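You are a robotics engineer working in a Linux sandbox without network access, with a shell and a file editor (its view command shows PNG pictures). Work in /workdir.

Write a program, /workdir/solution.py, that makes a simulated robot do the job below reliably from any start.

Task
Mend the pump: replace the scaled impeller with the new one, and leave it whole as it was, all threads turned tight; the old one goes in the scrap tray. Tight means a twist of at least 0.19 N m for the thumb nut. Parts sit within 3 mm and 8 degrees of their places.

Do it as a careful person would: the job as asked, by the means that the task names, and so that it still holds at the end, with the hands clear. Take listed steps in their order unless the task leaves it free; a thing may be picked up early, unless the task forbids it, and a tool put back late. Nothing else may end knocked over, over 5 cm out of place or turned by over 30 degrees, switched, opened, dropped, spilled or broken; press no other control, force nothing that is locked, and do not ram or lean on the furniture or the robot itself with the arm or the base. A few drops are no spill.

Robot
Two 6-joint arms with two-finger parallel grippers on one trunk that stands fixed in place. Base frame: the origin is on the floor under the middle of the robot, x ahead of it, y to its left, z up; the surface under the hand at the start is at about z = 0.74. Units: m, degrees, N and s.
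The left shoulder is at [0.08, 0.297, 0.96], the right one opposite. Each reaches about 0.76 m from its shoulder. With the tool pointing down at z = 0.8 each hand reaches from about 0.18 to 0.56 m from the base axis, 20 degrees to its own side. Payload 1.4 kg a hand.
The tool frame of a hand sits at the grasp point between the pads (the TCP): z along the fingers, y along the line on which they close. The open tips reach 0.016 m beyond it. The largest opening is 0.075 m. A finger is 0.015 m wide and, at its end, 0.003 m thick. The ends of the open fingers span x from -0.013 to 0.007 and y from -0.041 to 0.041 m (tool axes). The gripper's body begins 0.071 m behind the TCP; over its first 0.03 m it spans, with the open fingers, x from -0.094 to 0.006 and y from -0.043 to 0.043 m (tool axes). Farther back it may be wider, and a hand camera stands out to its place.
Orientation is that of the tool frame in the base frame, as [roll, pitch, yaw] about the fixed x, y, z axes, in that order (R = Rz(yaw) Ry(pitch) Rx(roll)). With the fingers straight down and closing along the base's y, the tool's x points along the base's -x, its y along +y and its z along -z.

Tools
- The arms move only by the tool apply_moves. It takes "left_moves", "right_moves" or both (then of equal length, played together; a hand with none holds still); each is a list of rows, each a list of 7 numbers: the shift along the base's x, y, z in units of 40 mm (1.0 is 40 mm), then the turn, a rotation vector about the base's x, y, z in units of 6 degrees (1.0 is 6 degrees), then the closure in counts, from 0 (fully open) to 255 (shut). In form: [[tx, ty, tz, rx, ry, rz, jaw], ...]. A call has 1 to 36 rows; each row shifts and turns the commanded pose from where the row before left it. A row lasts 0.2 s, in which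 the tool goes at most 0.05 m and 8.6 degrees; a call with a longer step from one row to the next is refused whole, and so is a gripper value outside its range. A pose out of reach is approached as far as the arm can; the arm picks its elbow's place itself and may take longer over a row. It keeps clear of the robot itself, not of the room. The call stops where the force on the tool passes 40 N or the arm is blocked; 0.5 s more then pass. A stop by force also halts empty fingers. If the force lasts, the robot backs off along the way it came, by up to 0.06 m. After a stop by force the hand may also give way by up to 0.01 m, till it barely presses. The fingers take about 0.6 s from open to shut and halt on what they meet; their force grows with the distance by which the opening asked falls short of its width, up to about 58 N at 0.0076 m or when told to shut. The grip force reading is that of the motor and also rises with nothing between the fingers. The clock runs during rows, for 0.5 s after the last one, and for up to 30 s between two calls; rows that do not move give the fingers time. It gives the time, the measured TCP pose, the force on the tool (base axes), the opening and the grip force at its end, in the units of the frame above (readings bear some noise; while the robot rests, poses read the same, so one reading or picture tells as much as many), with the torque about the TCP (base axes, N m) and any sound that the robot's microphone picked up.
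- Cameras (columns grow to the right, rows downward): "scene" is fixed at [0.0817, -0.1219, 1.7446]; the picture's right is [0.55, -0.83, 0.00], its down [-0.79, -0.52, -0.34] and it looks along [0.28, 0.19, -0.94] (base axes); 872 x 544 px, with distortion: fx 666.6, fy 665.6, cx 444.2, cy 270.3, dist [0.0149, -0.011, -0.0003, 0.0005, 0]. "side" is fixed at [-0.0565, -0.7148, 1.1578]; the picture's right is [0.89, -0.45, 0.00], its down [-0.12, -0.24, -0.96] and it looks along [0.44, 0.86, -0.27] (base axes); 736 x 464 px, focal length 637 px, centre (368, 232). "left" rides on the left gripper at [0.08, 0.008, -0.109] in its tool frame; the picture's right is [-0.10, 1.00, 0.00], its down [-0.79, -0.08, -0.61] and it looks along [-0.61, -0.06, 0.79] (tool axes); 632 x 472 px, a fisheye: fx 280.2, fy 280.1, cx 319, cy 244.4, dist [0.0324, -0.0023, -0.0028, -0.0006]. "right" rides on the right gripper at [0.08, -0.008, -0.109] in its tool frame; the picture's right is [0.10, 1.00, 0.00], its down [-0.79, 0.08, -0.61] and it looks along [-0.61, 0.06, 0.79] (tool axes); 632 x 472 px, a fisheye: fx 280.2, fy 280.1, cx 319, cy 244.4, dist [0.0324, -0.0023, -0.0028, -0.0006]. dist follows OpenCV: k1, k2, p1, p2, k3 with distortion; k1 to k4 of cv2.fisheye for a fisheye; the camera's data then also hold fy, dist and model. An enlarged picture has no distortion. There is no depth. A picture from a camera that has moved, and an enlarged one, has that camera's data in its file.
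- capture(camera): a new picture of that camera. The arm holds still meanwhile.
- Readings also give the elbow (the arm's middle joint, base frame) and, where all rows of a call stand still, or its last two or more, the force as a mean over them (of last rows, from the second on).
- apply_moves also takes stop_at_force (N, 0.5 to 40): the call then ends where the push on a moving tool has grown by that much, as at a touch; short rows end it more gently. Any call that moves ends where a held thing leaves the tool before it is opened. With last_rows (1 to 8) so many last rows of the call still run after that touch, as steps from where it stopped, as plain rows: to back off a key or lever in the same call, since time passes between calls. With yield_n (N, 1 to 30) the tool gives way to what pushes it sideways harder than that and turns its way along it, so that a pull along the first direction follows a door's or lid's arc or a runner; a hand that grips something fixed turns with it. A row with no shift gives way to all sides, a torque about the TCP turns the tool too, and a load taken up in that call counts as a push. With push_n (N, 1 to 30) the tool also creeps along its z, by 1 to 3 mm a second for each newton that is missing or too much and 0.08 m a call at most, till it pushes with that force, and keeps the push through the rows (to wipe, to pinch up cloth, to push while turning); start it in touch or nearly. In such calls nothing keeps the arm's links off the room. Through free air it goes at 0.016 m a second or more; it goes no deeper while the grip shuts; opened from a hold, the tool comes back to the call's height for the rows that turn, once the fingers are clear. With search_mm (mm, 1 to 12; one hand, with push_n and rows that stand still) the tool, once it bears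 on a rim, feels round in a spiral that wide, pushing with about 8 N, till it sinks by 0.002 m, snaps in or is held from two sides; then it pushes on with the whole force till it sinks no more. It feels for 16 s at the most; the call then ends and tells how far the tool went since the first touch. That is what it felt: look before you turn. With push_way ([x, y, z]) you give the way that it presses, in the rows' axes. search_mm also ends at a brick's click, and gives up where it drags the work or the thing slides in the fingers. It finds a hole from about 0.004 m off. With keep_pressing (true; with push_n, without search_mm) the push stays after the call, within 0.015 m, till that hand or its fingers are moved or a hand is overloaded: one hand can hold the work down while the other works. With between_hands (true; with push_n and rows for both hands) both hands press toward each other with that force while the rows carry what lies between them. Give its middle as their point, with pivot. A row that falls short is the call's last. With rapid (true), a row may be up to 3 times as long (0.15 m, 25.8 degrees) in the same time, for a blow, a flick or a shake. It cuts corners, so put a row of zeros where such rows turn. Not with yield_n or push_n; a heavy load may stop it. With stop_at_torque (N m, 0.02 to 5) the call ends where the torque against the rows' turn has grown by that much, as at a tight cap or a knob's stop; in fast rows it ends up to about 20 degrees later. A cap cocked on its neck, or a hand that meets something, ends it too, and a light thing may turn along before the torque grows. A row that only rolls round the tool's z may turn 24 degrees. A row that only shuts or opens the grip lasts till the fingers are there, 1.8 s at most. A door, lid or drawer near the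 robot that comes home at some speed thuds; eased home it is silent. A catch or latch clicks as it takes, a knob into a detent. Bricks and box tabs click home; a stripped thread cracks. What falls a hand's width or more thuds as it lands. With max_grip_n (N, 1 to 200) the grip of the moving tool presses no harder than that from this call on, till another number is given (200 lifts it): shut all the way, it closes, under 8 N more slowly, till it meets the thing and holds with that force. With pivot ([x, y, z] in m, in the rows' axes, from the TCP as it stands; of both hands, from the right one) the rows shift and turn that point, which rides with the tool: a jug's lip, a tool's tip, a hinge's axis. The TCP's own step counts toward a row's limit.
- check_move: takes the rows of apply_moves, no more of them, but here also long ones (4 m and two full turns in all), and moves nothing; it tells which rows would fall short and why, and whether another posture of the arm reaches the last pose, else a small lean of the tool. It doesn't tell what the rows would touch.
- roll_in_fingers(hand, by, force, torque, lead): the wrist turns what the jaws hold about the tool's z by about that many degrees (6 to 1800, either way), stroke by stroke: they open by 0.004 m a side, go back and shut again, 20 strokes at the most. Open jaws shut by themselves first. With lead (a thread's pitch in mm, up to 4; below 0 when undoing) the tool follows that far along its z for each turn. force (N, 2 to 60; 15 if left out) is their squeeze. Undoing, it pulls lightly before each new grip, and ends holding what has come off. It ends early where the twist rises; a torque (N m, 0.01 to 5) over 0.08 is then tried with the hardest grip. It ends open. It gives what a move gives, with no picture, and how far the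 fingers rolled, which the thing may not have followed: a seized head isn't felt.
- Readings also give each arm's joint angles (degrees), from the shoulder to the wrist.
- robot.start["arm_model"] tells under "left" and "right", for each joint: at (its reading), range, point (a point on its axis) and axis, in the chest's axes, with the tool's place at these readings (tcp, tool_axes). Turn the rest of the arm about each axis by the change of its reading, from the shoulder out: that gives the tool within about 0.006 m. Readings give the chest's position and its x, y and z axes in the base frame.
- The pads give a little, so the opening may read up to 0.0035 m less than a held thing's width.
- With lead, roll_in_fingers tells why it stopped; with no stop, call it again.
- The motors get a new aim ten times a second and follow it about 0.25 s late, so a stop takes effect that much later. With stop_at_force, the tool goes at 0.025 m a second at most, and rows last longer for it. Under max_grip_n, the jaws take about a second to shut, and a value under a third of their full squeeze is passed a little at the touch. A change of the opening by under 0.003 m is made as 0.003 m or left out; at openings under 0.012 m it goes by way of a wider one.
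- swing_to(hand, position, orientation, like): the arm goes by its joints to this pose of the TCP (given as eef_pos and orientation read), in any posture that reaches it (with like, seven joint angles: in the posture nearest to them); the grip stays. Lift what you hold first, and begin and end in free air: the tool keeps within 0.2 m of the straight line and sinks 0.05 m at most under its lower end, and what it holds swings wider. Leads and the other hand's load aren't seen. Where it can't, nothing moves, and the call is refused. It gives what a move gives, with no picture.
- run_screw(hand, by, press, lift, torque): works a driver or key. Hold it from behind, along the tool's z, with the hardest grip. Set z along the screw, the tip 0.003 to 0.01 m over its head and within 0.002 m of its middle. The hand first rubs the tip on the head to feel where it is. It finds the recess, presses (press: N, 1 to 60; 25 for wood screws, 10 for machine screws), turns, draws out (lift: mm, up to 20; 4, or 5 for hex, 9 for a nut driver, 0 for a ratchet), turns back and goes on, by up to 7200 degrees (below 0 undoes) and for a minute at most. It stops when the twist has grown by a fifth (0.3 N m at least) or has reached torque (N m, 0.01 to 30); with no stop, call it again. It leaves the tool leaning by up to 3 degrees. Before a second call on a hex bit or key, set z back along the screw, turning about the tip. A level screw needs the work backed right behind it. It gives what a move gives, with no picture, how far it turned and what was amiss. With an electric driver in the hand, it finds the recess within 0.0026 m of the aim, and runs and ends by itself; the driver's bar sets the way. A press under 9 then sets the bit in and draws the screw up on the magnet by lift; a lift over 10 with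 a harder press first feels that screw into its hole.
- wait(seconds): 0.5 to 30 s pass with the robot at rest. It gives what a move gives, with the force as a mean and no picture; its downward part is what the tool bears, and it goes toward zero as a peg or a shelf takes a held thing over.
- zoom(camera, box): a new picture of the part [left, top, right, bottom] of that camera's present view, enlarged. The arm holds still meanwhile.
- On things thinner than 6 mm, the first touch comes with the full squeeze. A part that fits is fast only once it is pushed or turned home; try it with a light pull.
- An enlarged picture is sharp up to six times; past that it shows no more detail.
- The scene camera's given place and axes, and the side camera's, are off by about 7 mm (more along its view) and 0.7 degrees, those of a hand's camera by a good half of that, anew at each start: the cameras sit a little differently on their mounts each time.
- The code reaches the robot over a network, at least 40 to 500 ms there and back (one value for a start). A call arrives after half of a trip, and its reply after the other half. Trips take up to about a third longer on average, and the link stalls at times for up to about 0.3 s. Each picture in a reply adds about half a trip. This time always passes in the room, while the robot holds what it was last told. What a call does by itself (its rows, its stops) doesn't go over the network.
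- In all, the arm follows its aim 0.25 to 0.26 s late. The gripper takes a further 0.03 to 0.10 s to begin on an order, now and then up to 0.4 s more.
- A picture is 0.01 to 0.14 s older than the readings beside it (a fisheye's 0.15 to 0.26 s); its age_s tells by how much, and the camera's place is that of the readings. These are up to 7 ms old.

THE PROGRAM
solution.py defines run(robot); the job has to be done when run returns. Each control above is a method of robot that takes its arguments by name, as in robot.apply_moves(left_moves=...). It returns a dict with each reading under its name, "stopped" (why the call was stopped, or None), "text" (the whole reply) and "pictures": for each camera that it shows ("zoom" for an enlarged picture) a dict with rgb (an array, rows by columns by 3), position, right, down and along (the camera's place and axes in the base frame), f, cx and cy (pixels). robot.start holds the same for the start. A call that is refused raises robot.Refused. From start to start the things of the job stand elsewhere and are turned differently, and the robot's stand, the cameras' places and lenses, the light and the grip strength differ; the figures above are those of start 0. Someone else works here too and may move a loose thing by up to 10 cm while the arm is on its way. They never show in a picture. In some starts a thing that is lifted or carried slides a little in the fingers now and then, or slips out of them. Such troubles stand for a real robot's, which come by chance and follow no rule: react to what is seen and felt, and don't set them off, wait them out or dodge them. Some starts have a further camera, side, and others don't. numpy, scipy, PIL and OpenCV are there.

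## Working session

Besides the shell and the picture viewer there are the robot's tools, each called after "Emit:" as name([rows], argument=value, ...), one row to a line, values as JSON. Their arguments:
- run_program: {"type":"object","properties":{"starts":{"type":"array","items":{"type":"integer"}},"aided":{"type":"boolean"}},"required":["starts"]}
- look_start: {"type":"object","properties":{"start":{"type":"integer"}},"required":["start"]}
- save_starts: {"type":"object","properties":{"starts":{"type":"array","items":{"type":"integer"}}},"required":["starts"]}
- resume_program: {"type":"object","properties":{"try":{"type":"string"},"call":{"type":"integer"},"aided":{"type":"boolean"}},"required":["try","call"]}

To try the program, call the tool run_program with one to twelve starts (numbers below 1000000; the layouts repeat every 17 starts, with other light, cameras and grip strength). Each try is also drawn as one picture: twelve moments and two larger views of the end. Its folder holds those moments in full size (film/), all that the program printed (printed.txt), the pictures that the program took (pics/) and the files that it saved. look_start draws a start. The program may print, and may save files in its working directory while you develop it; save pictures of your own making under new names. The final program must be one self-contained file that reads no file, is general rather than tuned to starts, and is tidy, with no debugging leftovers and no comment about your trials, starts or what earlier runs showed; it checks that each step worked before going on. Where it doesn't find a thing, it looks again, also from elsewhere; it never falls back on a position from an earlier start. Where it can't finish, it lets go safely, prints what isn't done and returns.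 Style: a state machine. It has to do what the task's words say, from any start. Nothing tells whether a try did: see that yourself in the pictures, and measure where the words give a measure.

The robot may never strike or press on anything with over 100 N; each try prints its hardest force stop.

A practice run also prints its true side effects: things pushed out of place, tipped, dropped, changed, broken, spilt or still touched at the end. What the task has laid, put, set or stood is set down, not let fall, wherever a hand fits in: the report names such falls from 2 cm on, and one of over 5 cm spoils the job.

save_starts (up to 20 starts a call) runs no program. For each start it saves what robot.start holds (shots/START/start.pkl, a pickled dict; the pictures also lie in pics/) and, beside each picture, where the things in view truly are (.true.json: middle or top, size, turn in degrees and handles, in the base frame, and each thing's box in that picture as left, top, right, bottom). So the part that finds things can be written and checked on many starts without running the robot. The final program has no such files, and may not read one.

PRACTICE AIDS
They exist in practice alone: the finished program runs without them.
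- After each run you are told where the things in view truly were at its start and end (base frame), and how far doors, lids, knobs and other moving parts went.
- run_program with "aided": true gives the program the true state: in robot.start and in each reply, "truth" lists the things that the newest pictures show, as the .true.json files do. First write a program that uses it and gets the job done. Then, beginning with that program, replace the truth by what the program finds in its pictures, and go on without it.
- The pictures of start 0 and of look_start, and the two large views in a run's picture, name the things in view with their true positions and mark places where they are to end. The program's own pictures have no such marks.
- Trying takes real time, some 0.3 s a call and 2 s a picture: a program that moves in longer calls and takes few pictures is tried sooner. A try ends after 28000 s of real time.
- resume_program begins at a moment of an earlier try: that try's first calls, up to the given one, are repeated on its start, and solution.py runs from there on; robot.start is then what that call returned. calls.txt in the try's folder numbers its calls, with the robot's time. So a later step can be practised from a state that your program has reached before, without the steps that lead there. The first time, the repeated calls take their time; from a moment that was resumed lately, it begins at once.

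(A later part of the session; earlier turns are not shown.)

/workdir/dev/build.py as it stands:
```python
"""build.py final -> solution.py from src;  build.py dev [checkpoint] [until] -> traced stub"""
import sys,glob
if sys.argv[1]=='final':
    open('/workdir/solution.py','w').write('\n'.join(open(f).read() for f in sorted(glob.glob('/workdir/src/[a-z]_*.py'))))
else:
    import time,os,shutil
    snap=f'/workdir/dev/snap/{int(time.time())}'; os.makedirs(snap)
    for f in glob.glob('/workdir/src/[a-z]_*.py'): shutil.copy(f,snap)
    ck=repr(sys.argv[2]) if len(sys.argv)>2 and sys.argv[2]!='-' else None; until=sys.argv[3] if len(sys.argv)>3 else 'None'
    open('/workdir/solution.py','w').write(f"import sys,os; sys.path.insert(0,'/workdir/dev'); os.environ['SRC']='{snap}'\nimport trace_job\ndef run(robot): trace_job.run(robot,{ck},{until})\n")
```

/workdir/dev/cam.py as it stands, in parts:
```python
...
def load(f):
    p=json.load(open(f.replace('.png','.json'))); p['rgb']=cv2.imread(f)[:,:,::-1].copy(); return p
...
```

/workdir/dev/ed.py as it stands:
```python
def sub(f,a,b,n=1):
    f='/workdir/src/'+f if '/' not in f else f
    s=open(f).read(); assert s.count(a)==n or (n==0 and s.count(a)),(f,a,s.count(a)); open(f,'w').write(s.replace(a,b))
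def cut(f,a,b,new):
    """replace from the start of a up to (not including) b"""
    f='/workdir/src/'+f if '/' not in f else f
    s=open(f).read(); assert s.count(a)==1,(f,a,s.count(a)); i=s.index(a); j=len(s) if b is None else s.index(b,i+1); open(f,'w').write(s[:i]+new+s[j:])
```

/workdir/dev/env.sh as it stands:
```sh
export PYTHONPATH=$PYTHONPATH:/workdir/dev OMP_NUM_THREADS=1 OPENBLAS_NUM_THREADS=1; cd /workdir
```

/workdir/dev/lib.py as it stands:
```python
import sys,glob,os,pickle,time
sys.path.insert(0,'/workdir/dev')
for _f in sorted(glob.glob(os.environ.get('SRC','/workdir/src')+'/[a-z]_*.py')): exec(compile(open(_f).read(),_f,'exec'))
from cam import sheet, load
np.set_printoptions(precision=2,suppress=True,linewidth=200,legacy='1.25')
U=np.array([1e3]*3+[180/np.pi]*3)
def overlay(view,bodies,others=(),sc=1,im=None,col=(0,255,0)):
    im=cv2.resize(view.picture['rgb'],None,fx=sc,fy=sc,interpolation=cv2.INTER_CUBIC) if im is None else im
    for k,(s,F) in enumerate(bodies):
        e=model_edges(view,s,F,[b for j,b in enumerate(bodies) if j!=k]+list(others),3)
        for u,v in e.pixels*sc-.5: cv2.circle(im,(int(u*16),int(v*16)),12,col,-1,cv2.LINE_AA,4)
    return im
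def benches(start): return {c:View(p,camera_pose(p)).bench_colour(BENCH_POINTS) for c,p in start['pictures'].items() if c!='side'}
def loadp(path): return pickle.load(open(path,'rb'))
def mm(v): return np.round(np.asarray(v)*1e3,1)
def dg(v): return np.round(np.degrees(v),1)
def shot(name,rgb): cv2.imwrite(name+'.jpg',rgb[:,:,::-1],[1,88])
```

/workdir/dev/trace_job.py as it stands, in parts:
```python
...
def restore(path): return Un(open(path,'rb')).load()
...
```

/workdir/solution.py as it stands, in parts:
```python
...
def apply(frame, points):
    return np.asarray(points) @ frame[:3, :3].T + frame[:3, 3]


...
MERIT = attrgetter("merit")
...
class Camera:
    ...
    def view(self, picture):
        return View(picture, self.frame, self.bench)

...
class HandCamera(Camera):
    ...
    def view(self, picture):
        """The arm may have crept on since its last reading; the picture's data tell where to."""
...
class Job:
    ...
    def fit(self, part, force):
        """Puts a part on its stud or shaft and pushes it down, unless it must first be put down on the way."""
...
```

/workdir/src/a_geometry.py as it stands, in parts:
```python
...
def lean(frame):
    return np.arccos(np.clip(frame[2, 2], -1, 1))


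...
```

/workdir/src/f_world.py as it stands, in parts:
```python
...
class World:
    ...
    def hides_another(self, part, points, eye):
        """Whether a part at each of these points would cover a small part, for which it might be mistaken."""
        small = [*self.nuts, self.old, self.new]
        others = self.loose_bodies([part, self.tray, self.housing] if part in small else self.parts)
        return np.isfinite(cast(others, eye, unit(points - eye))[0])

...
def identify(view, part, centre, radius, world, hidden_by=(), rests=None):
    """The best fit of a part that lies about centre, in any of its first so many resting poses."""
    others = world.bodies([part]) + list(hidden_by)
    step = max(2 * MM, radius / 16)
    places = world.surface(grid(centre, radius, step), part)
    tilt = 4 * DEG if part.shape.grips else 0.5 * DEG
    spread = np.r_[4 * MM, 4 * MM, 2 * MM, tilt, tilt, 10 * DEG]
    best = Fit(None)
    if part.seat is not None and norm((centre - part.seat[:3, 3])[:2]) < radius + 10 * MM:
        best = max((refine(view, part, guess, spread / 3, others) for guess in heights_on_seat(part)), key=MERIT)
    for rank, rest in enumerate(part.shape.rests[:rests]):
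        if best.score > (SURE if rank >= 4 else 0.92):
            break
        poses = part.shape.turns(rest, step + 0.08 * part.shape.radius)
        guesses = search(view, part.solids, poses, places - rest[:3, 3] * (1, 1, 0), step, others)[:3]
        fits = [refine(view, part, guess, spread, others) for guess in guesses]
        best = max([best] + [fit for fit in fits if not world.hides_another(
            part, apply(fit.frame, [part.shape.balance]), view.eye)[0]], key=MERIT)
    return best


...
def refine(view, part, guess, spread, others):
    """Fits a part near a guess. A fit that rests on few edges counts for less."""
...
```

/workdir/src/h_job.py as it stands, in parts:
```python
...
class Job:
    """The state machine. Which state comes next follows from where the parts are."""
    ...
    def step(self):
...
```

```bash
cd /workdir; . dev/env.sh; cat > dev/t31.py <<'E'
"""merits of the resting poses for the first find of the new impeller"""
import sys,os
import trace_job; from trace_job import *
class End(Exception): pass
def one(D):
    L=loadp(D+'/calls.pkl'); pics=[p for p in sorted(glob.glob(D+'/pics/*.png'),key=lambda p:int(os.path.basename(p).split('_')[0])) if not os.path.basename(p).startswith('000')]
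    class Fake:
        k=0; p=0; start=restore(glob.glob(D+'/ck/00_*')[0]).robot.start
        class Refused(Exception): pass
        def __getattr__(s,name):
            def call(**kw):
                c,n,k0,r=L[s.k]; s.k+=1; assert n==name,(c,n,name); r=dict(r)
                if n in('zoom','capture'): r['pictures']={'zoom' if n=='zoom' else kw['camera']:load(pics[s.p])}; s.last=pics[s.p]; s.p+=1
                return r
            return call
    F=Fake(); job=Job(F); real=lib.identify
    def identify(view,part,centre,radius,world,hidden_by=(),rests=None):
        if part is not world.new: return real(view,part,centre,radius,world,hidden_by,rests)
        keep=part.shape.rests; out=[]
        for r in keep[:3]:
            part.shape.rests=[r]; f=real(view,part,centre,radius,world,hidden_by); out.append(f'{dg(lean(r)):.0f}: {f.score:.2f}/{f.merit:.2f}')
        part.shape.rests=keep; print(D[-11:],os.path.basename(F.last),' '.join(out),flush=True); raise End
    lib.identify=identify
    try: job.step(); job.step()
    except End: pass
    lib.identify=real
for D in sys.argv[1:]: one(D)
E
(python dev/t31.py runs/036_start* > /tmp/a.txt 2>&1 &) ; python dev/t31.py runs/040_start* > /tmp/b.txt 2>&1; sleep 20; cat /tmp/a.txt /tmp/b.txt
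```

```text
036_start36 008_zoom.png 0: 0.90/1.66 127: 0.69/1.30 180: 0.69/1.24
036_start37 008_zoom.png 0: 0.87/1.61 127: 0.54/0.89 180: 0.70/1.22
036_start38 008_zoom.png 0: 0.83/1.59 127: 0.48/0.79 180: 0.66/1.11
036_start39 008_zoom.png 0: 0.85/1.58 127: 0.61/1.12 180: 0.60/1.05
036_start40 012_zoom.png 0: 0.91/1.64 127: 0.41/0.73 180: 0.78/1.52
036_start41 012_zoom.png 0: 0.88/1.62 127: 0.51/0.82 180: 0.63/1.12
036_start42 008_zoom.png 0: 0.92/1.67 127: 0.48/0.81 180: 0.64/1.28
036_start43 009_zoom.png 0: 0.87/1.61 127: 0.60/1.08 180: 0.53/1.01
036_start44 008_zoom.png 0: 0.89/1.60 127: 0.62/1.05 180: 0.56/1.03
036_start45 008_zoom.png 0: 0.89/1.67 127: 0.42/0.71 180: 0.69/1.30
036_start46 008_zoom.png 0: 0.86/1.55 127: 0.53/1.15 180: 0.59/1.11
036_start47 008_zoom.png 0: 0.92/1.65 127: 0.47/0.76 180: 0.60/1.18
040_start48 011_zoom.png 0: 0.89/1.65 127: 0.70/1.30 180: 0.63/1.09
040_start49 008_zoom.png 0: 0.92/1.66 127: 0.40/0.71 180: 0.67/1.20
040_start50 008_zoom.png 0: 0.88/1.61 127: 0.58/1.00 180: 0.70/1.17
040_start51 007_zoom.png 0: 0.89/1.68 127: 0.50/0.83 180: 0.58/1.32
040_start52 007_zoom.png 0: 0.88/1.61 127: 0.51/0.92 180: 0.67/1.18
040_start53 008_zoom.png 0: 0.89/1.68 127: 0.51/0.80 180: 0.88/1.73
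040_start54 008_zoom.png 0: 0.93/1.70 127: 0.71/1.23 180: 0.67/1.14
040_start55 012_zoom.png 0: 0.88/1.61 127: 0.49/0.92 180: 0.65/1.16
040_start56 008_zoom.png 0: 0.91/1.68 127: 0.48/0.77 180: 0.62/1.19
040_start57 012_zoom.png 0: 0.87/1.62 127: 0.45/0.76 180: 0.64/1.11
040_start58 008_zoom.png 0: 0.92/1.62 127: 0.61/1.18 180: 0.64/1.09
040_start59 008_zoom.png 0: 0.90/1.66 127: 0.63/1.17 180: 0.57/1.04
```

```bash
cd /workdir; . dev/env.sh; python - <<'E'
from ed import *
f='src/f_world.py'
sub(f,'''    """The best fit of a part that lies about centre, in any of its first so many resting poses."""
''','''    """The best fit of a part that lies about centre, in any of its first so many resting poses.

    The upright pose is the likeliest, so any other has to fit clearly better.
    """
''')
sub(f,'''        fits = [refine(view, part, guess, spread, others) for guess in guesses]
        best = max([best] + [fit for fit in fits if not world.hides_another(
            part, apply(fit.frame, [part.shape.balance]), view.eye)[0]], key=MERIT)
''','''        for fit in (refine(view, part, guess, spread, others) for guess in guesses):
            fit.merit -= 0.12 * (rank > 0)
            if not world.hides_another(part, apply(fit.frame, [part.shape.balance]), view.eye)[0]:
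                best = max(best, fit, key=MERIT)
''')
E
python dev/build.py final; python -c "import solution; print('ok')"; rm -rf __pycache__; grep -nE "open\(|pickle|truth|os\.|sys\.|import " solution.py; md5sum solution.py
```

```text
ok
8:from collections import Counter
9:from contextlib import suppress
10:from enum import Enum, auto
11:from operator import attrgetter
13:import cv2
14:import numpy as np
15:from scipy.spatial import ConvexHull, cKDTree
16:from scipy.spatial.transform import Rotation
eb62b1484860f0ef61526e714795b1c8  solution.py
```

Emit:
run_program(starts=[100,101,102,103,104,105,106,107,108,109,110,111])

```text
start 100: the program ran to its end; ended at 876 s after 479 calls; force stops 0; side effects: none; picture: runs/041_start100/film.png
truly, at the start (base frame, m): new impeller middle [0.381, -0.122, 0.752], turned -13.0 degrees; pump housing middle [0.446, -0.005, 0.851], turned -90.0 degrees; thumb nut middle [0.46, 0.049, 0.864], turned -90.0 degrees; thumb nut middle [0.46, -0.059, 0.864], turned -90.0 degrees; scaled impeller middle [0.46, -0.005, 0.839], turned -90.0 degrees; pump scrap top [0.46, 0.163, 0.744], turned -92.0 degrees; scrap tray middle [0.46, 0.163, 0.752], turned -92.0 degrees; red plug middle [0.239, -0.324, 0.748], turned 0.0 degrees; blue plug middle [0.327, -0.334, 0.748], turned 0.0 degrees; green plug middle [0.371, -0.349, 0.748], turned 0.0 degrees; white plug middle [0.283, -0.369, 0.748], turned 0.0 degrees; yellow plug middle [0.195, -0.354, 0.748], turned 0.0 degrees; bearing ring middle [0.495, 0.3, 0.746], turned 90.0 degrees; strainer basket middle [0.575, 0.292, 0.767], turned -65.0 degrees; leaflet middle [0.663, -0.006, 0.873], turned -101.0 degrees; short spray arm middle [0.56, 0.377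, 0.753], turned -1.0 degrees
truly, at the end (base frame, m): new impeller middle [0.46, -0.005, 0.839], turned -1.0 degrees; pump housing middle [0.447, -0.005, 0.851], turned -90.0 degrees; thumb nut middle [0.46, 0.049, 0.864], turned -125.0 degrees; thumb nut middle [0.46, -0.059, 0.864], turned -127.0 degrees; scaled impeller middle [0.461, 0.164, 0.756], turned -62.0 degrees; pump scrap top [0.46, 0.163, 0.744], turned -92.0 degrees; white plug middle [0.283, -0.369, 0.748], turned 0.0 degrees; yellow plug middle [0.195, -0.354, 0.748], turned 0.0 degrees; red plug middle [0.239, -0.324, 0.748], turned 0.0 degrees; blue plug middle [0.327, -0.334, 0.748], turned 0.0 degrees; green plug middle [0.371, -0.349, 0.748], turned 0.0 degrees; bearing ring middle [0.495, 0.3, 0.746], turned 90.0 degrees; short spray arm middle [0.56, 0.377, 0.753], turned -1.0 degrees

start 101: the program ran to its end; ended at 970 s after 507 calls; force stops 0; side effects: none; picture: runs/041_start101/film.png
truly, at the start (base frame, m): new impeller middle [0.381, -0.156, 0.752], turned -139.0 degrees; pump housing middle [0.446, -0.005, 0.851], turned -90.0 degrees; thumb nut middle [0.46, 0.049, 0.864], turned -90.0 degrees; thumb nut middle [0.46, -0.059, 0.864], turned -90.0 degrees; scaled impeller middle [0.46, -0.005, 0.839], turned -90.0 degrees; pump scrap top [0.46, 0.163, 0.744], turned -92.0 degrees; scrap tray middle [0.46, 0.163, 0.752], turned -92.0 degrees; red plug middle [0.239, -0.324, 0.748], turned 0.0 degrees; blue plug middle [0.327, -0.334, 0.748], turned 0.0 degrees; yellow plug middle [0.195, -0.354, 0.748], turned 0.0 degrees; white plug middle [0.283, -0.369, 0.748], turned 0.0 degrees; green plug middle [0.371, -0.349, 0.748], turned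 0.0 degrees; bearing ring middle [0.495, 0.3, 0.746], turned 90.0 degrees; strainer basket middle [0.575, 0.292, 0.767], turned -65.0 degrees
truly, at the end (base frame, m): new impeller middle [0.46, -0.005, 0.839], turned -90.0 degrees; pump housing middle [0.446, -0.005, 0.851], turned -90.0 degrees; thumb nut middle [0.46, 0.049, 0.864], turned -143.0 degrees; thumb nut middle [0.46, -0.059, 0.864], turned -144.0 degrees; scaled impeller middle [0.46, 0.163, 0.756], turned -61.0 degrees; pump scrap top [0.46, 0.163, 0.744], turned -92.0 degrees; white plug middle [0.283, -0.369, 0.748], turned 0.0 degrees; yellow plug middle [0.195, -0.354, 0.748], turned 0.0 degrees; red plug middle [0.239, -0.324, 0.748], turned 0.0 degrees; blue plug middle [0.327, -0.334, 0.748], turned 0.0 degrees; green plug middle [0.371, -0.349, 0.748], turned 0.0 degrees; bearing ring middle [0.495, 0.3, 0.746], turned 90.0 degrees; short spray arm middle [0.56, 0.377, 0.753], turned -1.0 degrees; strainer basket middle [0.575, 0.292, 0.767], turned -65.0 degrees

start 102: the program ran to its end; ended at 815 s after 422 calls; force stops 0; side effects: none; picture: runs/041_start102/film.png
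truly, at the start (base frame, m): new impeller middle [0.281, -0.008, 0.752], turned 148.0 degrees; pump housing middle [0.446, 0.095, 0.851], turned -90.0 degrees; thumb nut middle [0.46, 0.149, 0.864], turned -90.0 degrees; thumb nut middle [0.46, 0.041, 0.864], turned -90.0 degrees; scaled impeller middle [0.46, 0.095, 0.839], turned -90.0 degrees; pump scrap top [0.46, 0.263, 0.744], turned -92.0 degrees; green plug middle [0.371, -0.249, 0.748], turned 0.0 degrees; blue plug middle [0.327, -0.234, 0.748], turned 0.0 degrees; white plug middle [0.283, -0.269, 0.748], turned 0.0 degrees; red plug middle [0.239, -0.224, 0.748], turned 0.0 degrees; yellow plug middle [0.195, -0.254, 0.748], turned 0.0 degrees; scrap tray middle [0.46, 0.263, 0.752], turned -92.0 degrees; bearing ring middle [0.495, 0.4, 0.746], turned 90.0 degrees; wiring chart middle [0.744, -0.45, 0.873], turned -90.0 degrees; strainer basket middle [0.575, 0.392, 0.767], turned -65.0 degrees; leaflet middle [0.672, 0.006, 0.873], turned -92.0 degrees
truly, at the end (base frame, m): new impeller middle [0.46, 0.095, 0.839], turned -179.0 degrees; pump housing middle [0.446, 0.095, 0.851], turned -90.0 degrees; thumb nut middle [0.46, 0.149, 0.864], turned -138.0 degrees; thumb nut middle [0.46, 0.041, 0.864], turned -136.0 degrees; scaled impeller middle [0.46, 0.264, 0.756], turned -46.0 degrees; pump scrap top [0.46, 0.263, 0.744], turned -92.0 degrees; white plug middle [0.283, -0.269, 0.748], turned 0.0 degrees; yellow plug middle [0.195, -0.254, 0.748], turned 0.0 degrees; red plug middle [0.239, -0.224, 0.748], turned 0.0 degrees; blue plug middle [0.327, -0.234, 0.748], turned 0.0 degrees; green plug middle [0.371, -0.249, 0.748], turned 0.0 degrees; bearing ring middle [0.495, 0.4, 0.746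], turned 90.0 degrees; short spray arm middle [0.56, 0.477, 0.753], turned -1.0 degrees; scrap tray middle [0.46, 0.263, 0.752], turned -92.0 degrees; strainer basket middle [0.575, 0.392, 0.767], turned -65.0 degrees

start 103: the program ran to its end; ended at 859 s after 434 calls; force stops 0; side effects: none; picture: runs/041_start103/film.png
truly, at the start (base frame, m): new impeller middle [0.522, -0.301, 0.752], turned -95.0 degrees; pump housing middle [0.446, -0.105, 0.851], turned -90.0 degrees; thumb nut middle [0.46, -0.051, 0.864], turned -90.0 degrees; thumb nut middle [0.46, -0.159, 0.864], turned -90.0 degrees; scaled impeller middle [0.46, -0.105, 0.839], turned -90.0 degrees; pump scrap top [0.491, 0.042, 0.744], turned -110.0 degrees; blue plug middle [0.327, -0.434, 0.748], turned 0.0 degrees; red plug middle [0.239, -0.424, 0.748], turned 0.0 degrees; bearing ring middle [0.495, 0.2, 0.746], turned 90.0 degrees; green plug middle [0.371, -0.449, 0.748], turned 0.0 degrees; white plug middle [0.283, -0.469, 0.748], turned 0.0 degrees; yellow plug middle [0.195, -0.454, 0.748], turned 0.0 degrees; short spray arm middle [0.56, 0.277, 0.753], turned -1.0 degrees; strainer basket middle [0.575, 0.192, 0.767], turned -65.0 degrees; scrap tray middle [0.491, 0.042, 0.752], turned -110.0 degrees; filter cylinder middle [0.665, 0.195, 0.774], turned -90.0 degrees
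truly, at the end (base frame, m): new impeller middle [0.46, -0.105, 0.839], turned -91.0 degrees; pump housing middle [0.447, -0.105, 0.851], turned -90.0 degrees; thumb nut middle [0.46, -0.051, 0.864], turned -128.0 degrees; thumb nut middle [0.46, -0.159, 0.864], turned -127.0 degrees; scaled impeller middle [0.494, 0.045, 0.756], turned -95.0 degrees; pump scrap top [0.491, 0.042, 0.744], turned -110.0 degrees; white plug middle [0.283, -0.469, 0.748], turned 0.0 degrees; yellow plug middle [0.195, -0.454, 0.748], turned 0.0 degrees; red plug middle [0.239, -0.424, 0.748], turned 0.0 degrees; blue plug middle [0.327, -0.434, 0.748], turned 0.0 degrees; green plug middle [0.371, -0.449, 0.748], turned 0.0 degrees; flat filter screen middle [0.585, 0.66, 0.751], turned -78.0 degrees; short spray arm middle [0.56, 0.277, 0.753], turned -1.0 degrees

start 104: the program ran to its end; ended at 864 s after 502 calls; force stops 0; side effects: none; picture: runs/041_start104/film.png
truly, at the start (base frame, m): new impeller middle [0.325, -0.17, 0.752], turned 114.0 degrees; pump housing middle [0.446, -0.005, 0.851], turned -90.0 degrees; thumb nut middle [0.46, 0.049, 0.864], turned -90.0 degrees; thumb nut middle [0.46, -0.059, 0.864], turned -90.0 degrees; scaled impeller middle [0.46, -0.005, 0.839], turned -90.0 degrees; pump scrap top [0.46, 0.163, 0.744], turned -92.0 degrees; scrap tray middle [0.46, 0.163, 0.752], turned -92.0 degrees; red plug middle [0.239, -0.324, 0.748], turned 0.0 degrees; blue plug middle [0.327, -0.334, 0.748], turned 0.0 degrees; yellow plug middle [0.195, -0.354, 0.748], turned 0.0 degrees; white plug middle [0.283, -0.369, 0.748], turned 0.0 degrees; green plug middle [0.371, -0.349, 0.748], turned 0.0 degrees; bearing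 ring middle [0.495, 0.3, 0.746], turned 90.0 degrees
truly, at the end (base frame, m): new impeller middle [0.46, -0.005, 0.839], turned 90.0 degrees; pump housing middle [0.447, -0.005, 0.851], turned -90.0 degrees; thumb nut middle [0.46, 0.049, 0.864], turned -127.0 degrees; thumb nut middle [0.46, -0.059, 0.864], turned -78.0 degrees; scaled impeller middle [0.462, 0.165, 0.756], turned -61.0 degrees; pump scrap top [0.46, 0.163, 0.744], turned -92.0 degrees; white plug middle [0.283, -0.369, 0.748], turned 0.0 degrees; yellow plug middle [0.195, -0.354, 0.748], turned 0.0 degrees; red plug middle [0.239, -0.324, 0.748], turned 0.0 degrees; blue plug middle [0.327, -0.334, 0.748], turned 0.0 degrees; green plug middle [0.371, -0.349, 0.748], turned 0.0 degrees; bearing ring middle [0.495, 0.3, 0.746], turned 90.0 degrees; short spray arm middle [0.56, 0.377, 0.753], turned -1.0 degrees

start 105: the program ran to its end; ended at 999 s after 475 calls; force stops 0; side effects: none; picture: runs/041_start105/film.png
truly, at the start (base frame, m): new impeller middle [0.36, -0.129, 0.752], turned -86.0 degrees; pump housing middle [0.446, -0.055, 0.851], turned -90.0 degrees; thumb nut middle [0.46, -0.001, 0.864], turned -90.0 degrees; thumb nut middle [0.46, -0.109, 0.864], turned -90.0 degrees; scaled impeller middle [0.46, -0.055, 0.839], turned -90.0 degrees; pump scrap top [0.46, 0.113, 0.744], turned -92.0 degrees; red plug middle [0.239, -0.374, 0.748], turned 0.0 degrees; scrap tray middle [0.46, 0.113, 0.752], turned -92.0 degrees; blue plug middle [0.327, -0.384, 0.748], turned 0.0 degrees; green plug middle [0.371, -0.399, 0.748], turned 0.0 degrees; yellow plug middle [0.195, -0.404, 0.748], turned 0.0 degrees; white plug middle [0.283,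 -0.419, 0.748], turned 0.0 degrees; bearing ring middle [0.495, 0.25, 0.746], turned 90.0 degrees; strainer basket middle [0.575, 0.242, 0.767], turned -65.0 degrees
truly, at the end (base frame, m): new impeller middle [0.46, -0.055, 0.839], turned -89.0 degrees; pump housing middle [0.446, -0.054, 0.851], turned -90.0 degrees; thumb nut middle [0.46, -0.001, 0.864], turned -86.0 degrees; thumb nut middle [0.46, -0.109, 0.864], turned -139.0 degrees; scaled impeller middle [0.461, 0.118, 0.756], turned -76.0 degrees; pump scrap top [0.46, 0.113, 0.744], turned -92.0 degrees; white plug middle [0.283, -0.419, 0.748], turned 0.0 degrees; yellow plug middle [0.195, -0.404, 0.748], turned 0.0 degrees; red plug middle [0.239, -0.374, 0.748], turned 0.0 degrees; blue plug middle [0.327, -0.384, 0.748], turned 0.0 degrees; green plug middle [0.371, -0.399, 0.748], turned 0.0 degrees; bearing ring middle [0.495, 0.25, 0.746], turned 90.0 degrees; short spray arm middle [0.56, 0.327, 0.753], turned -1.0 degrees

start 106: the program ran to its end; ended at 905 s after 449 calls; force stops 0; side effects: none; picture: runs/041_start106/film.png
truly, at the start (base frame, m): new impeller middle [0.431, -0.151, 0.752], turned -160.0 degrees; pump housing middle [0.446, -0.005, 0.851], turned -90.0 degrees; thumb nut middle [0.46, 0.049, 0.864], turned -90.0 degrees; thumb nut middle [0.46, -0.059, 0.864], turned -90.0 degrees; scaled impeller middle [0.46, -0.005, 0.839], turned -90.0 degrees; pump scrap top [0.46, 0.163, 0.744], turned -92.0 degrees; red plug middle [0.239, -0.324, 0.748], turned 0.0 degrees; scrap tray middle [0.46, 0.163, 0.752], turned -92.0 degrees; blue plug middle [0.327, -0.334, 0.748], turned 0.0 degrees; yellow plug middle [0.195, -0.354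, 0.748], turned 0.0 degrees; white plug middle [0.283, -0.369, 0.748], turned 0.0 degrees; green plug middle [0.371, -0.349, 0.748], turned 0.0 degrees; bearing ring middle [0.495, 0.3, 0.746], turned 90.0 degrees
truly, at the end (base frame, m): new impeller middle [0.46, -0.005, 0.839], turned 180.0 degrees; pump housing middle [0.447, -0.005, 0.851], turned -90.0 degrees; thumb nut middle [0.46, 0.049, 0.864], turned -122.0 degrees; thumb nut middle [0.46, -0.059, 0.864], turned -125.0 degrees; scaled impeller middle [0.463, 0.165, 0.756], turned -62.0 degrees; pump scrap top [0.46, 0.163, 0.744], turned -92.0 degrees; white plug middle [0.283, -0.369, 0.748], turned 0.0 degrees; yellow plug middle [0.195, -0.354, 0.748], turned 0.0 degrees; red plug middle [0.239, -0.324, 0.748], turned 0.0 degrees; blue plug middle [0.327, -0.334, 0.748], turned 0.0 degrees; green plug middle [0.371, -0.349, 0.748], turned 0.0 degrees; bearing ring middle [0.495, 0.3, 0.746], turned 90.0 degrees; short spray arm middle [0.56, 0.377, 0.753], turned -1.0 degrees; strainer basket middle [0.575, 0.292, 0.767], turned -65.0 degrees

start 107: the program ran to its end; ended at 896 s after 546 calls; force stops 0; side effects: none; picture: runs/041_start107/film.png
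truly, at the start (base frame, m): new impeller middle [0.525, -0.189, 0.752], turned 132.0 degrees; pump housing middle [0.446, -0.005, 0.851], turned -90.0 degrees; thumb nut middle [0.46, 0.049, 0.864], turned -90.0 degrees; thumb nut middle [0.46, -0.059, 0.864], turned -90.0 degrees; scaled impeller middle [0.46, -0.005, 0.839], turned -90.0 degrees; pump scrap top [0.46, 0.163, 0.744], turned -92.0 degrees; scrap tray middle [0.46, 0.163, 0.752], turned -92.0 degrees; red plug middle [0.239, -0.324, 0.748], turned 0.0 degrees; blue plug middle [0.327, -0.334, 0.748], turned 0.0 degrees; green plug middle [0.371, -0.349, 0.748], turned 0.0 degrees; white plug middle [0.283, -0.369, 0.748], turned 0.0 degrees; yellow plug middle [0.195, -0.354, 0.748], turned 0.0 degrees; bearing ring middle [0.495, 0.3, 0.746], turned 90.0 degrees; strainer basket middle [0.575, 0.292, 0.767], turned -65.0 degrees; short spray arm middle [0.56, 0.377, 0.753], turned -1.0 degrees
truly, at the end (base frame, m): new impeller middle [0.46, -0.005, 0.839], turned 179.0 degrees; pump housing middle [0.447, -0.005, 0.851], turned -90.0 degrees; thumb nut middle [0.46, 0.049, 0.864], turned -121.0 degrees; thumb nut middle [0.46, -0.059, 0.864], turned -139.0 degrees; scaled impeller middle [0.458, 0.163, 0.756], turned -62.0 degrees; pump scrap top [0.46, 0.163, 0.744], turned -92.0 degrees; white plug middle [0.283, -0.369, 0.748], turned 0.0 degrees; yellow plug middle [0.195, -0.354, 0.748], turned 0.0 degrees; red plug middle [0.239, -0.324, 0.748], turned 0.0 degrees; blue plug middle [0.327, -0.334, 0.748], turned 0.0 degrees; green plug middle [0.371, -0.349, 0.748], turned 0.0 degrees; bearing ring middle [0.495, 0.3, 0.746], turned 90.0 degrees; short spray arm middle [0.56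, 0.377, 0.753], turned -1.0 degrees; strainer basket middle [0.575, 0.292, 0.767], turned -65.0 degrees

start 108: the program ran to its end; ended at 831 s after 467 calls; force stops 0; side effects: none; picture: runs/041_start108/film.png
truly, at the start (base frame, m): new impeller middle [0.509, -0.142, 0.752], turned 35.0 degrees; pump housing middle [0.446, -0.005, 0.851], turned -90.0 degrees; thumb nut middle [0.46, 0.049, 0.864], turned -90.0 degrees; thumb nut middle [0.46, -0.059, 0.864], turned -90.0 degrees; scaled impeller middle [0.46, -0.005, 0.839], turned -90.0 degrees; pump scrap top [0.46, 0.163, 0.744], turned -92.0 degrees; white plug middle [0.283, -0.369, 0.748], turned 0.0 degrees; yellow plug middle [0.195, -0.354, 0.748], turned 0.0 degrees; red plug middle [0.239, -0.324, 0.748], turned 0.0 degrees; blue plug middle [0.327, -0.334, 0.748], turned 0.0 degrees; green plug middle [0.371, -0.349, 0.748], turned 0.0 degrees; scrap tray middle [0.46, 0.163, 0.752], turned -92.0 degrees; bearing ring middle [0.495, 0.3, 0.746], turned 90.0 degrees
truly, at the end (base frame, m): new impeller middle [0.46, -0.005, 0.839], turned 90.0 degrees; pump housing middle [0.446, -0.005, 0.851], turned -90.0 degrees; thumb nut middle [0.46, 0.049, 0.864], turned -129.0 degrees; thumb nut middle [0.46, -0.059, 0.864], turned -128.0 degrees; scaled impeller middle [0.459, 0.163, 0.756], turned -62.0 degrees; pump scrap top [0.46, 0.163, 0.744], turned -92.0 degrees; white plug middle [0.283, -0.369, 0.748], turned 0.0 degrees; yellow plug middle [0.195, -0.354, 0.748], turned 0.0 degrees; red plug middle [0.239, -0.324, 0.748], turned 0.0 degrees; blue plug middle [0.327, -0.334, 0.748], turned 0.0 degrees; green plug middle [0.371, -0.349, 0.748],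 turned 0.0 degrees; bearing ring middle [0.495, 0.3, 0.746], turned 90.0 degrees; short spray arm middle [0.56, 0.377, 0.753], turned -1.0 degrees

start 109: the program ran to its end; ended at 1087 s after 519 calls; force stops 0; side effects: none; picture: runs/041_start109/film.png
truly, at the start (base frame, m): new impeller middle [0.396, -0.261, 0.752], turned -33.0 degrees; pump housing middle [0.446, -0.055, 0.851], turned -90.0 degrees; thumb nut middle [0.46, -0.001, 0.864], turned -90.0 degrees; thumb nut middle [0.46, -0.109, 0.864], turned -90.0 degrees; scaled impeller middle [0.46, -0.055, 0.839], turned -90.0 degrees; pump scrap top [0.491, 0.087, 0.744], turned 98.0 degrees; red plug middle [0.239, -0.374, 0.748], turned 0.0 degrees; bearing ring middle [0.495, 0.25, 0.746], turned 90.0 degrees; blue plug middle [0.327, -0.384, 0.748], turned 0.0 degrees; green plug middle [0.371, -0.399, 0.748], turned 0.0 degrees; white plug middle [0.283, -0.419, 0.748], turned 0.0 degrees; yellow plug middle [0.195, -0.404, 0.748], turned 0.0 degrees; short spray arm middle [0.56, 0.327, 0.753], turned -1.0 degrees; strainer basket middle [0.575, 0.242, 0.767], turned -65.0 degrees; scrap tray middle [0.491, 0.087, 0.752], turned 98.0 degrees; filter cylinder middle [0.665, 0.245, 0.774], turned -90.0 degrees
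truly, at the end (base frame, m): new impeller middle [0.46, -0.055, 0.839], turned 0.0 degrees; pump housing middle [0.447, -0.055, 0.851], turned -90.0 degrees; thumb nut middle [0.46, -0.001, 0.864], turned -96.0 degrees; thumb nut middle [0.46, -0.109, 0.864], turned -125.0 degrees; scaled impeller middle [0.496, 0.085, 0.756], turned -67.0 degrees; pump scrap top [0.491, 0.087, 0.744], turned 98.0 degrees; white plug middle [0.283, -0.419, 0.748], turned 0.0 degrees; yellow plug middle [0.195, -0.404, 0.748], turned 0.0 degrees; red plug middle [0.239, -0.374, 0.748], turned 0.0 degrees; blue plug middle [0.327, -0.384, 0.748], turned 0.0 degrees; green plug middle [0.371, -0.399, 0.748], turned 0.0 degrees; bearing ring middle [0.495, 0.25, 0.746], turned 90.0 degrees; short spray arm middle [0.56, 0.327, 0.753], turned -1.0 degrees

start 110: the program ran to its end; ended at 1120 s after 511 calls; force stops 0; side effects: none; picture: runs/041_start110/film.png
truly, at the start (base frame, m): new impeller middle [0.36, 0.019, 0.752], turned 79.0 degrees; pump housing middle [0.446, 0.045, 0.851], turned -90.0 degrees; thumb nut middle [0.46, 0.099, 0.864], turned -90.0 degrees; thumb nut middle [0.46, -0.009, 0.864], turned -90.0 degrees; scaled impeller middle [0.46, 0.045, 0.839], turned -90.0 degrees; pump scrap top [0.46, 0.213, 0.744], turned -92.0 degrees; scrap tray middle [0.46, 0.213, 0.752], turned -92.0 degrees; red plug middle [0.239, -0.274, 0.748], turned 0.0 degrees; blue plug middle [0.327, -0.284, 0.748], turned 0.0 degrees; yellow plug middle [0.195, -0.304, 0.748], turned 0.0 degrees; white plug middle [0.283, -0.319, 0.748], turned 0.0 degrees; green plug middle [0.371, -0.299, 0.748], turned 0.0 degrees; bearing ring middle [0.495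, 0.35, 0.746], turned 90.0 degrees; strainer basket middle [0.575, 0.342, 0.767], turned -65.0 degrees; leaflet middle [0.663, -0.016, 0.873], turned -87.0 degrees
truly, at the end (base frame, m): new impeller middle [0.46, 0.045, 0.839], turned 90.0 degrees; pump housing middle [0.446, 0.045, 0.851], turned -90.0 degrees; thumb nut middle [0.46, 0.099, 0.864], turned -142.0 degrees; thumb nut middle [0.46, -0.009, 0.864], turned -128.0 degrees; scaled impeller middle [0.461, 0.214, 0.756], turned -62.0 degrees; pump scrap top [0.46, 0.213, 0.744], turned -92.0 degrees; white plug middle [0.283, -0.319, 0.748], turned 0.0 degrees; yellow plug middle [0.195, -0.304, 0.748], turned 0.0 degrees; blue plug middle [0.327, -0.284, 0.748], turned 0.0 degrees; red plug middle [0.239, -0.274, 0.748], turned 0.0 degrees; green plug middle [0.371, -0.299, 0.748], turned 0.0 degrees; bearing ring middle [0.495, 0.35, 0.746], turned 90.0 degrees; short spray arm middle [0.56, 0.427, 0.753], turned -1.0 degrees; strainer basket middle [0.575, 0.342, 0.767], turned -65.0 degrees; scrap tray middle [0.46, 0.213, 0.752], turned -92.0 degrees
FIT_HOUSING: the housing is not where it was

start 111: the program ran to its end; ended at 907 s after 446 calls; force stops 0; side effects: none; picture: runs/041_start111/film.png
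truly, at the start (base frame, m): new impeller middle [0.357, -0.19, 0.752], turned 68.0 degrees; pump housing middle [0.446, -0.005, 0.851], turned -90.0 degrees; thumb nut middle [0.46, 0.049, 0.864], turned -90.0 degrees; thumb nut middle [0.46, -0.059, 0.864], turned -90.0 degrees; scaled impeller middle [0.46, -0.005, 0.839], turned -90.0 degrees; pump scrap top [0.46, 0.163, 0.744], turned -92.0 degrees; red plug middle [0.239, -0.324, 0.748], turned 0.0 degrees; blue plug middle [0.327, -0.334, 0.748], turned 0.0 degrees; green plug middle [0.371, -0.349, 0.748], turned 0.0 degrees; scrap tray middle [0.46, 0.163, 0.752], turned -92.0 degrees; white plug middle [0.283, -0.369, 0.748], turned 0.0 degrees; yellow plug middle [0.195, -0.354, 0.748], turned 0.0 degrees; bearing ring middle [0.495, 0.3, 0.746], turned 90.0 degrees
truly, at the end (base frame, m): new impeller middle [0.46, -0.005, 0.839], turned 90.0 degrees; pump housing middle [0.447, -0.005, 0.851], turned -90.0 degrees; thumb nut middle [0.46, 0.049, 0.864], turned -125.0 degrees; thumb nut middle [0.46, -0.059, 0.864], turned -87.0 degrees; scaled impeller middle [0.46, 0.163, 0.756], turned -61.0 degrees; pump scrap top [0.46, 0.163, 0.744], turned -92.0 degrees; white plug middle [0.283, -0.369, 0.748], turned 0.0 degrees; yellow plug middle [0.195, -0.354, 0.748], turned 0.0 degrees; red plug middle [0.239, -0.324, 0.748], turned 0.0 degrees; blue plug middle [0.327, -0.334, 0.748], turned 0.0 degrees; green plug middle [0.371, -0.349, 0.748], turned 0.0 degrees; bearing ring middle [0.495, 0.3, 0.746], turned 90.0 degrees; short spray arm middle [0.56, 0.377, 0.753], turned -1.0 degrees
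FIT_NEW: the new impeller is not where it was
```

```bash
cd /workdir && md5sum solution.py && wc -l solution.py && ls runs | tail -15 && ls runs/041_start100 runs/041_start110 && tail -30 runs/041_start110/printed.txt
```

```text
eb62b1484860f0ef61526e714795b1c8  solution.py
2292 solution.py
040_start57
040_start58
040_start59
041_start100
041_start101
041_start102
041_start103
041_start104
041_start105
041_start106
041_start107
041_start108
041_start109
041_start110
041_start111
runs/041_start100:
calls.txt
film
film.png
pics
printed.txt
solution.py

runs/041_start110:
calls.txt
film
film.png
pics
printed.txt
solution.py
FIT_HOUSING: the housing is not where it was
```

View /workdir/runs/041_start110/film.png

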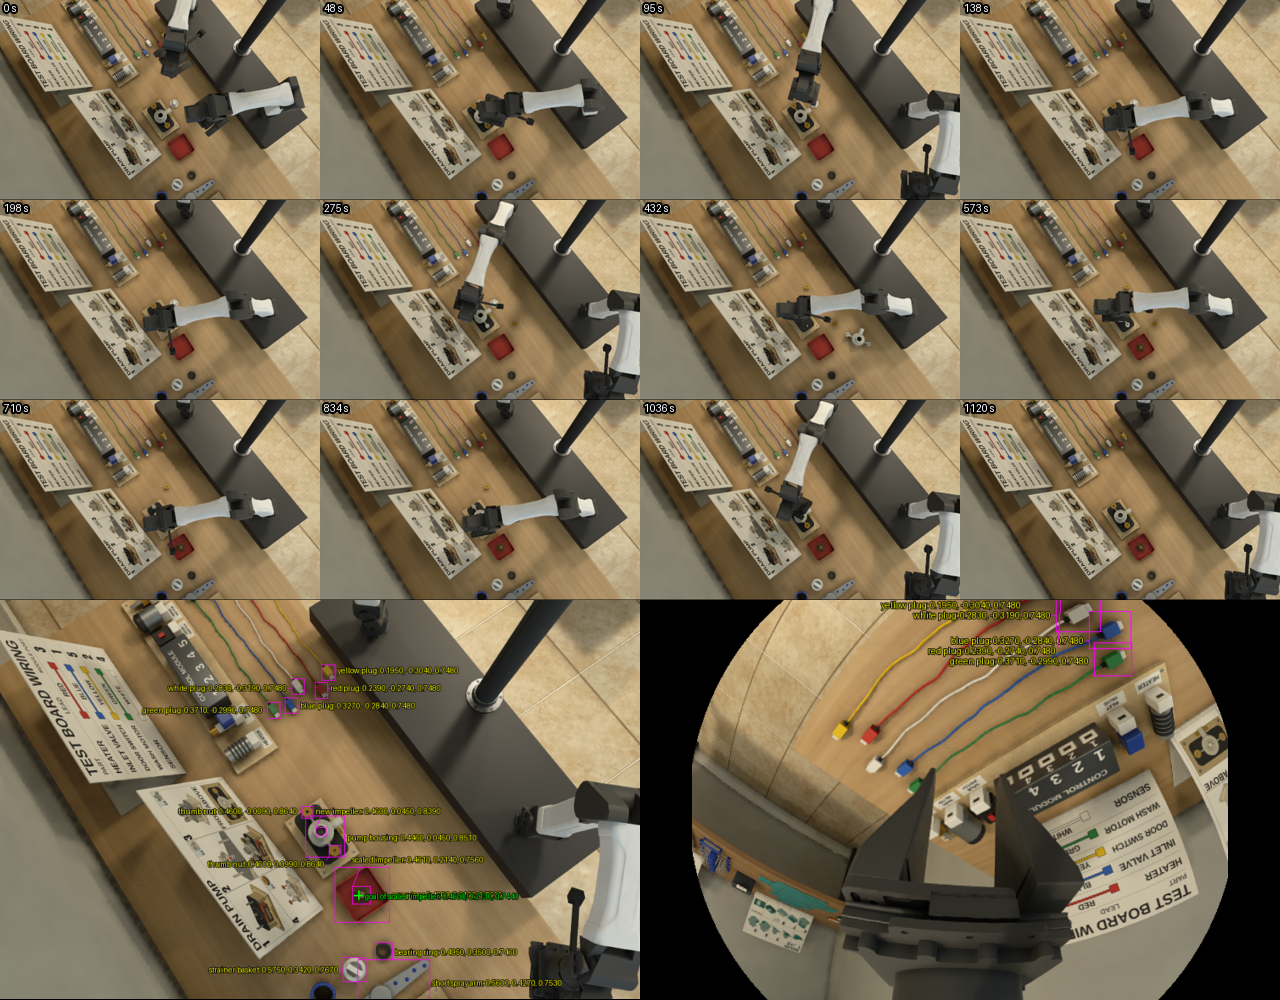

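View /workdir/runs/041_start111/film.png

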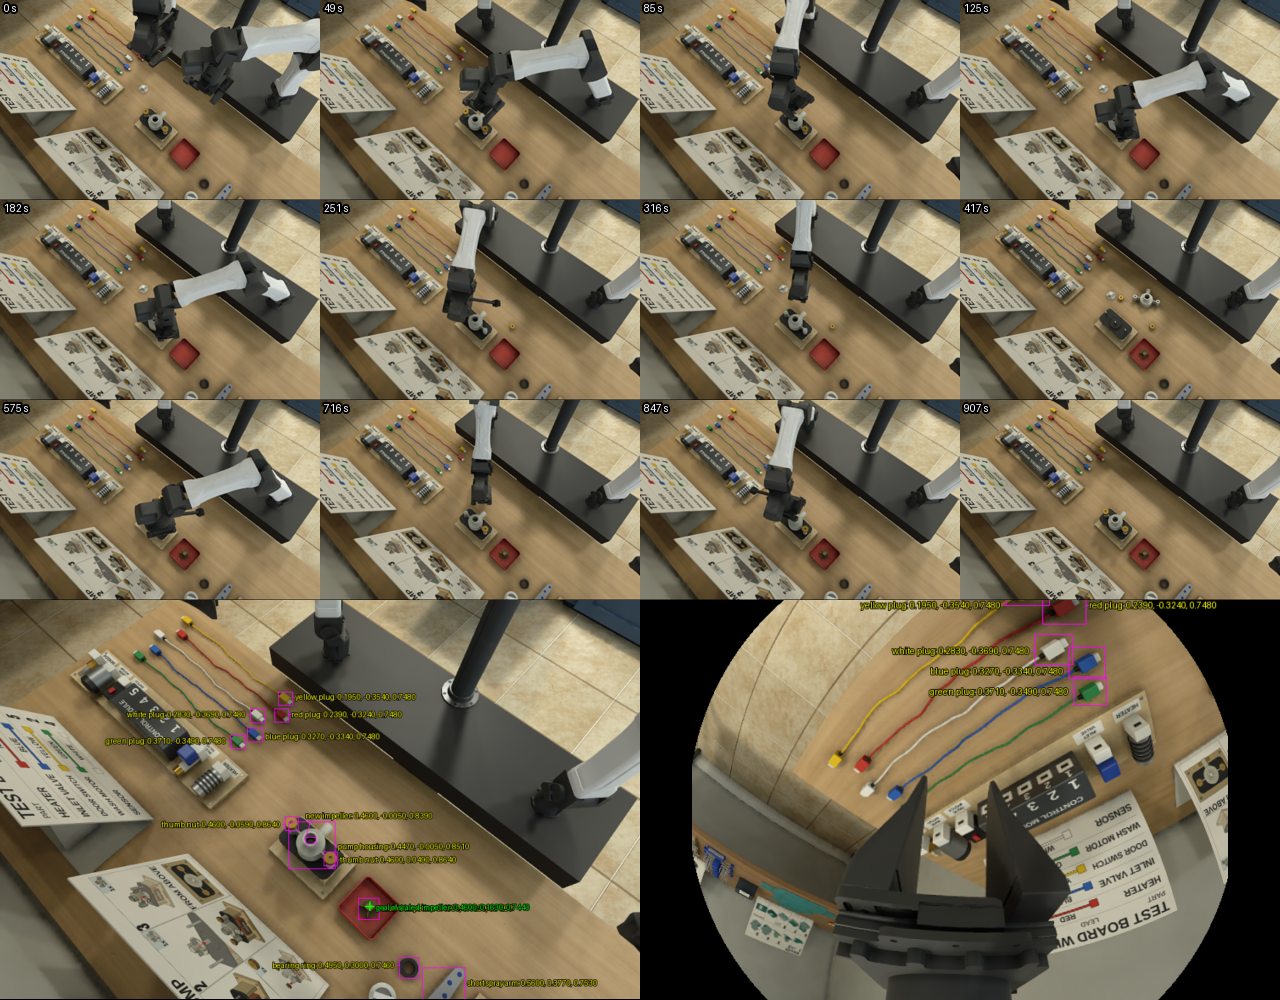

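```bash
cd /workdir && for d in runs/041_start1*; do echo "$d $(md5sum < $d/solution.py | cut -c1-8) :: $(tr '\n' '|' < $d/printed.txt)"; done; echo; python -m py_compile solution.py && echo compiled; grep -nE "open\(|np\.load|pickle|imwrite|imread|truth|\.true|__file__|TODO|debug" solution.py; grep -nE "^import|^from" solution.py; grep -niE "#.*(trial|start [0-9]|run [0-9]|earlier run)" solution.py; sed -n 1,40p solution.py
```

```text
runs/041_start100 eb62b148 :: 
runs/041_start101 eb62b148 :: 
runs/041_start102 eb62b148 :: 
runs/041_start103 eb62b148 :: 
runs/041_start104 eb62b148 :: 
runs/041_start105 eb62b148 :: 
runs/041_start106 eb62b148 :: 
runs/041_start107 eb62b148 :: 
runs/041_start108 eb62b148 :: 
runs/041_start109 eb62b148 :: 
runs/041_start110 eb62b148 :: FIT_HOUSING: the housing is not where it was|
runs/041_start111 eb62b148 :: FIT_NEW: the new impeller is not where it was|

compiled
5:from what its camera sees of the pump. The state machine is the class Job at the end of the file.
8:from collections import Counter
9:from contextlib import suppress
10:from enum import Enum, auto
11:from operator import attrgetter
13:import cv2
14:import numpy as np
15:from scipy.spatial import ConvexHull, cKDTree
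16:from scipy.spatial.transform import Rotation
"""Mends the pump: takes off the thumb nuts and the housing, scraps the scaled impeller,
fits the new one, and puts the housing and the nuts back, the nuts turned tight.

Things are found by fitting models of their shapes to pictures. Each arm learns its own errors
from what its camera sees of the pump. The state machine is the class Job at the end of the file.
Lengths are in metres and angles in radians, unless said otherwise.
"""
from collections import Counter
from contextlib import suppress
from enum import Enum, auto
from operator import attrgetter

import cv2
import numpy as np
from scipy.spatial import ConvexHull, cKDTree
from scipy.spatial.transform import Rotation

MM = 0.001
DEG = np.pi / 180
X, Y, Z = np.eye(3)


# ---------------------------------------------------------------- rigid motions

def turn(vector):
    return cv2.Rodrigues(np.asarray(vector, float))[0]


def turn_vector(matrix):
    return Rotation.from_matrix(matrix).as_rotvec()


def pose(position=(0, 0, 0), axes=None):
    result = np.eye(4)
    result[:3, 3] = position
    if axes is not None:
        result[:3, :3] = axes
    return result
```

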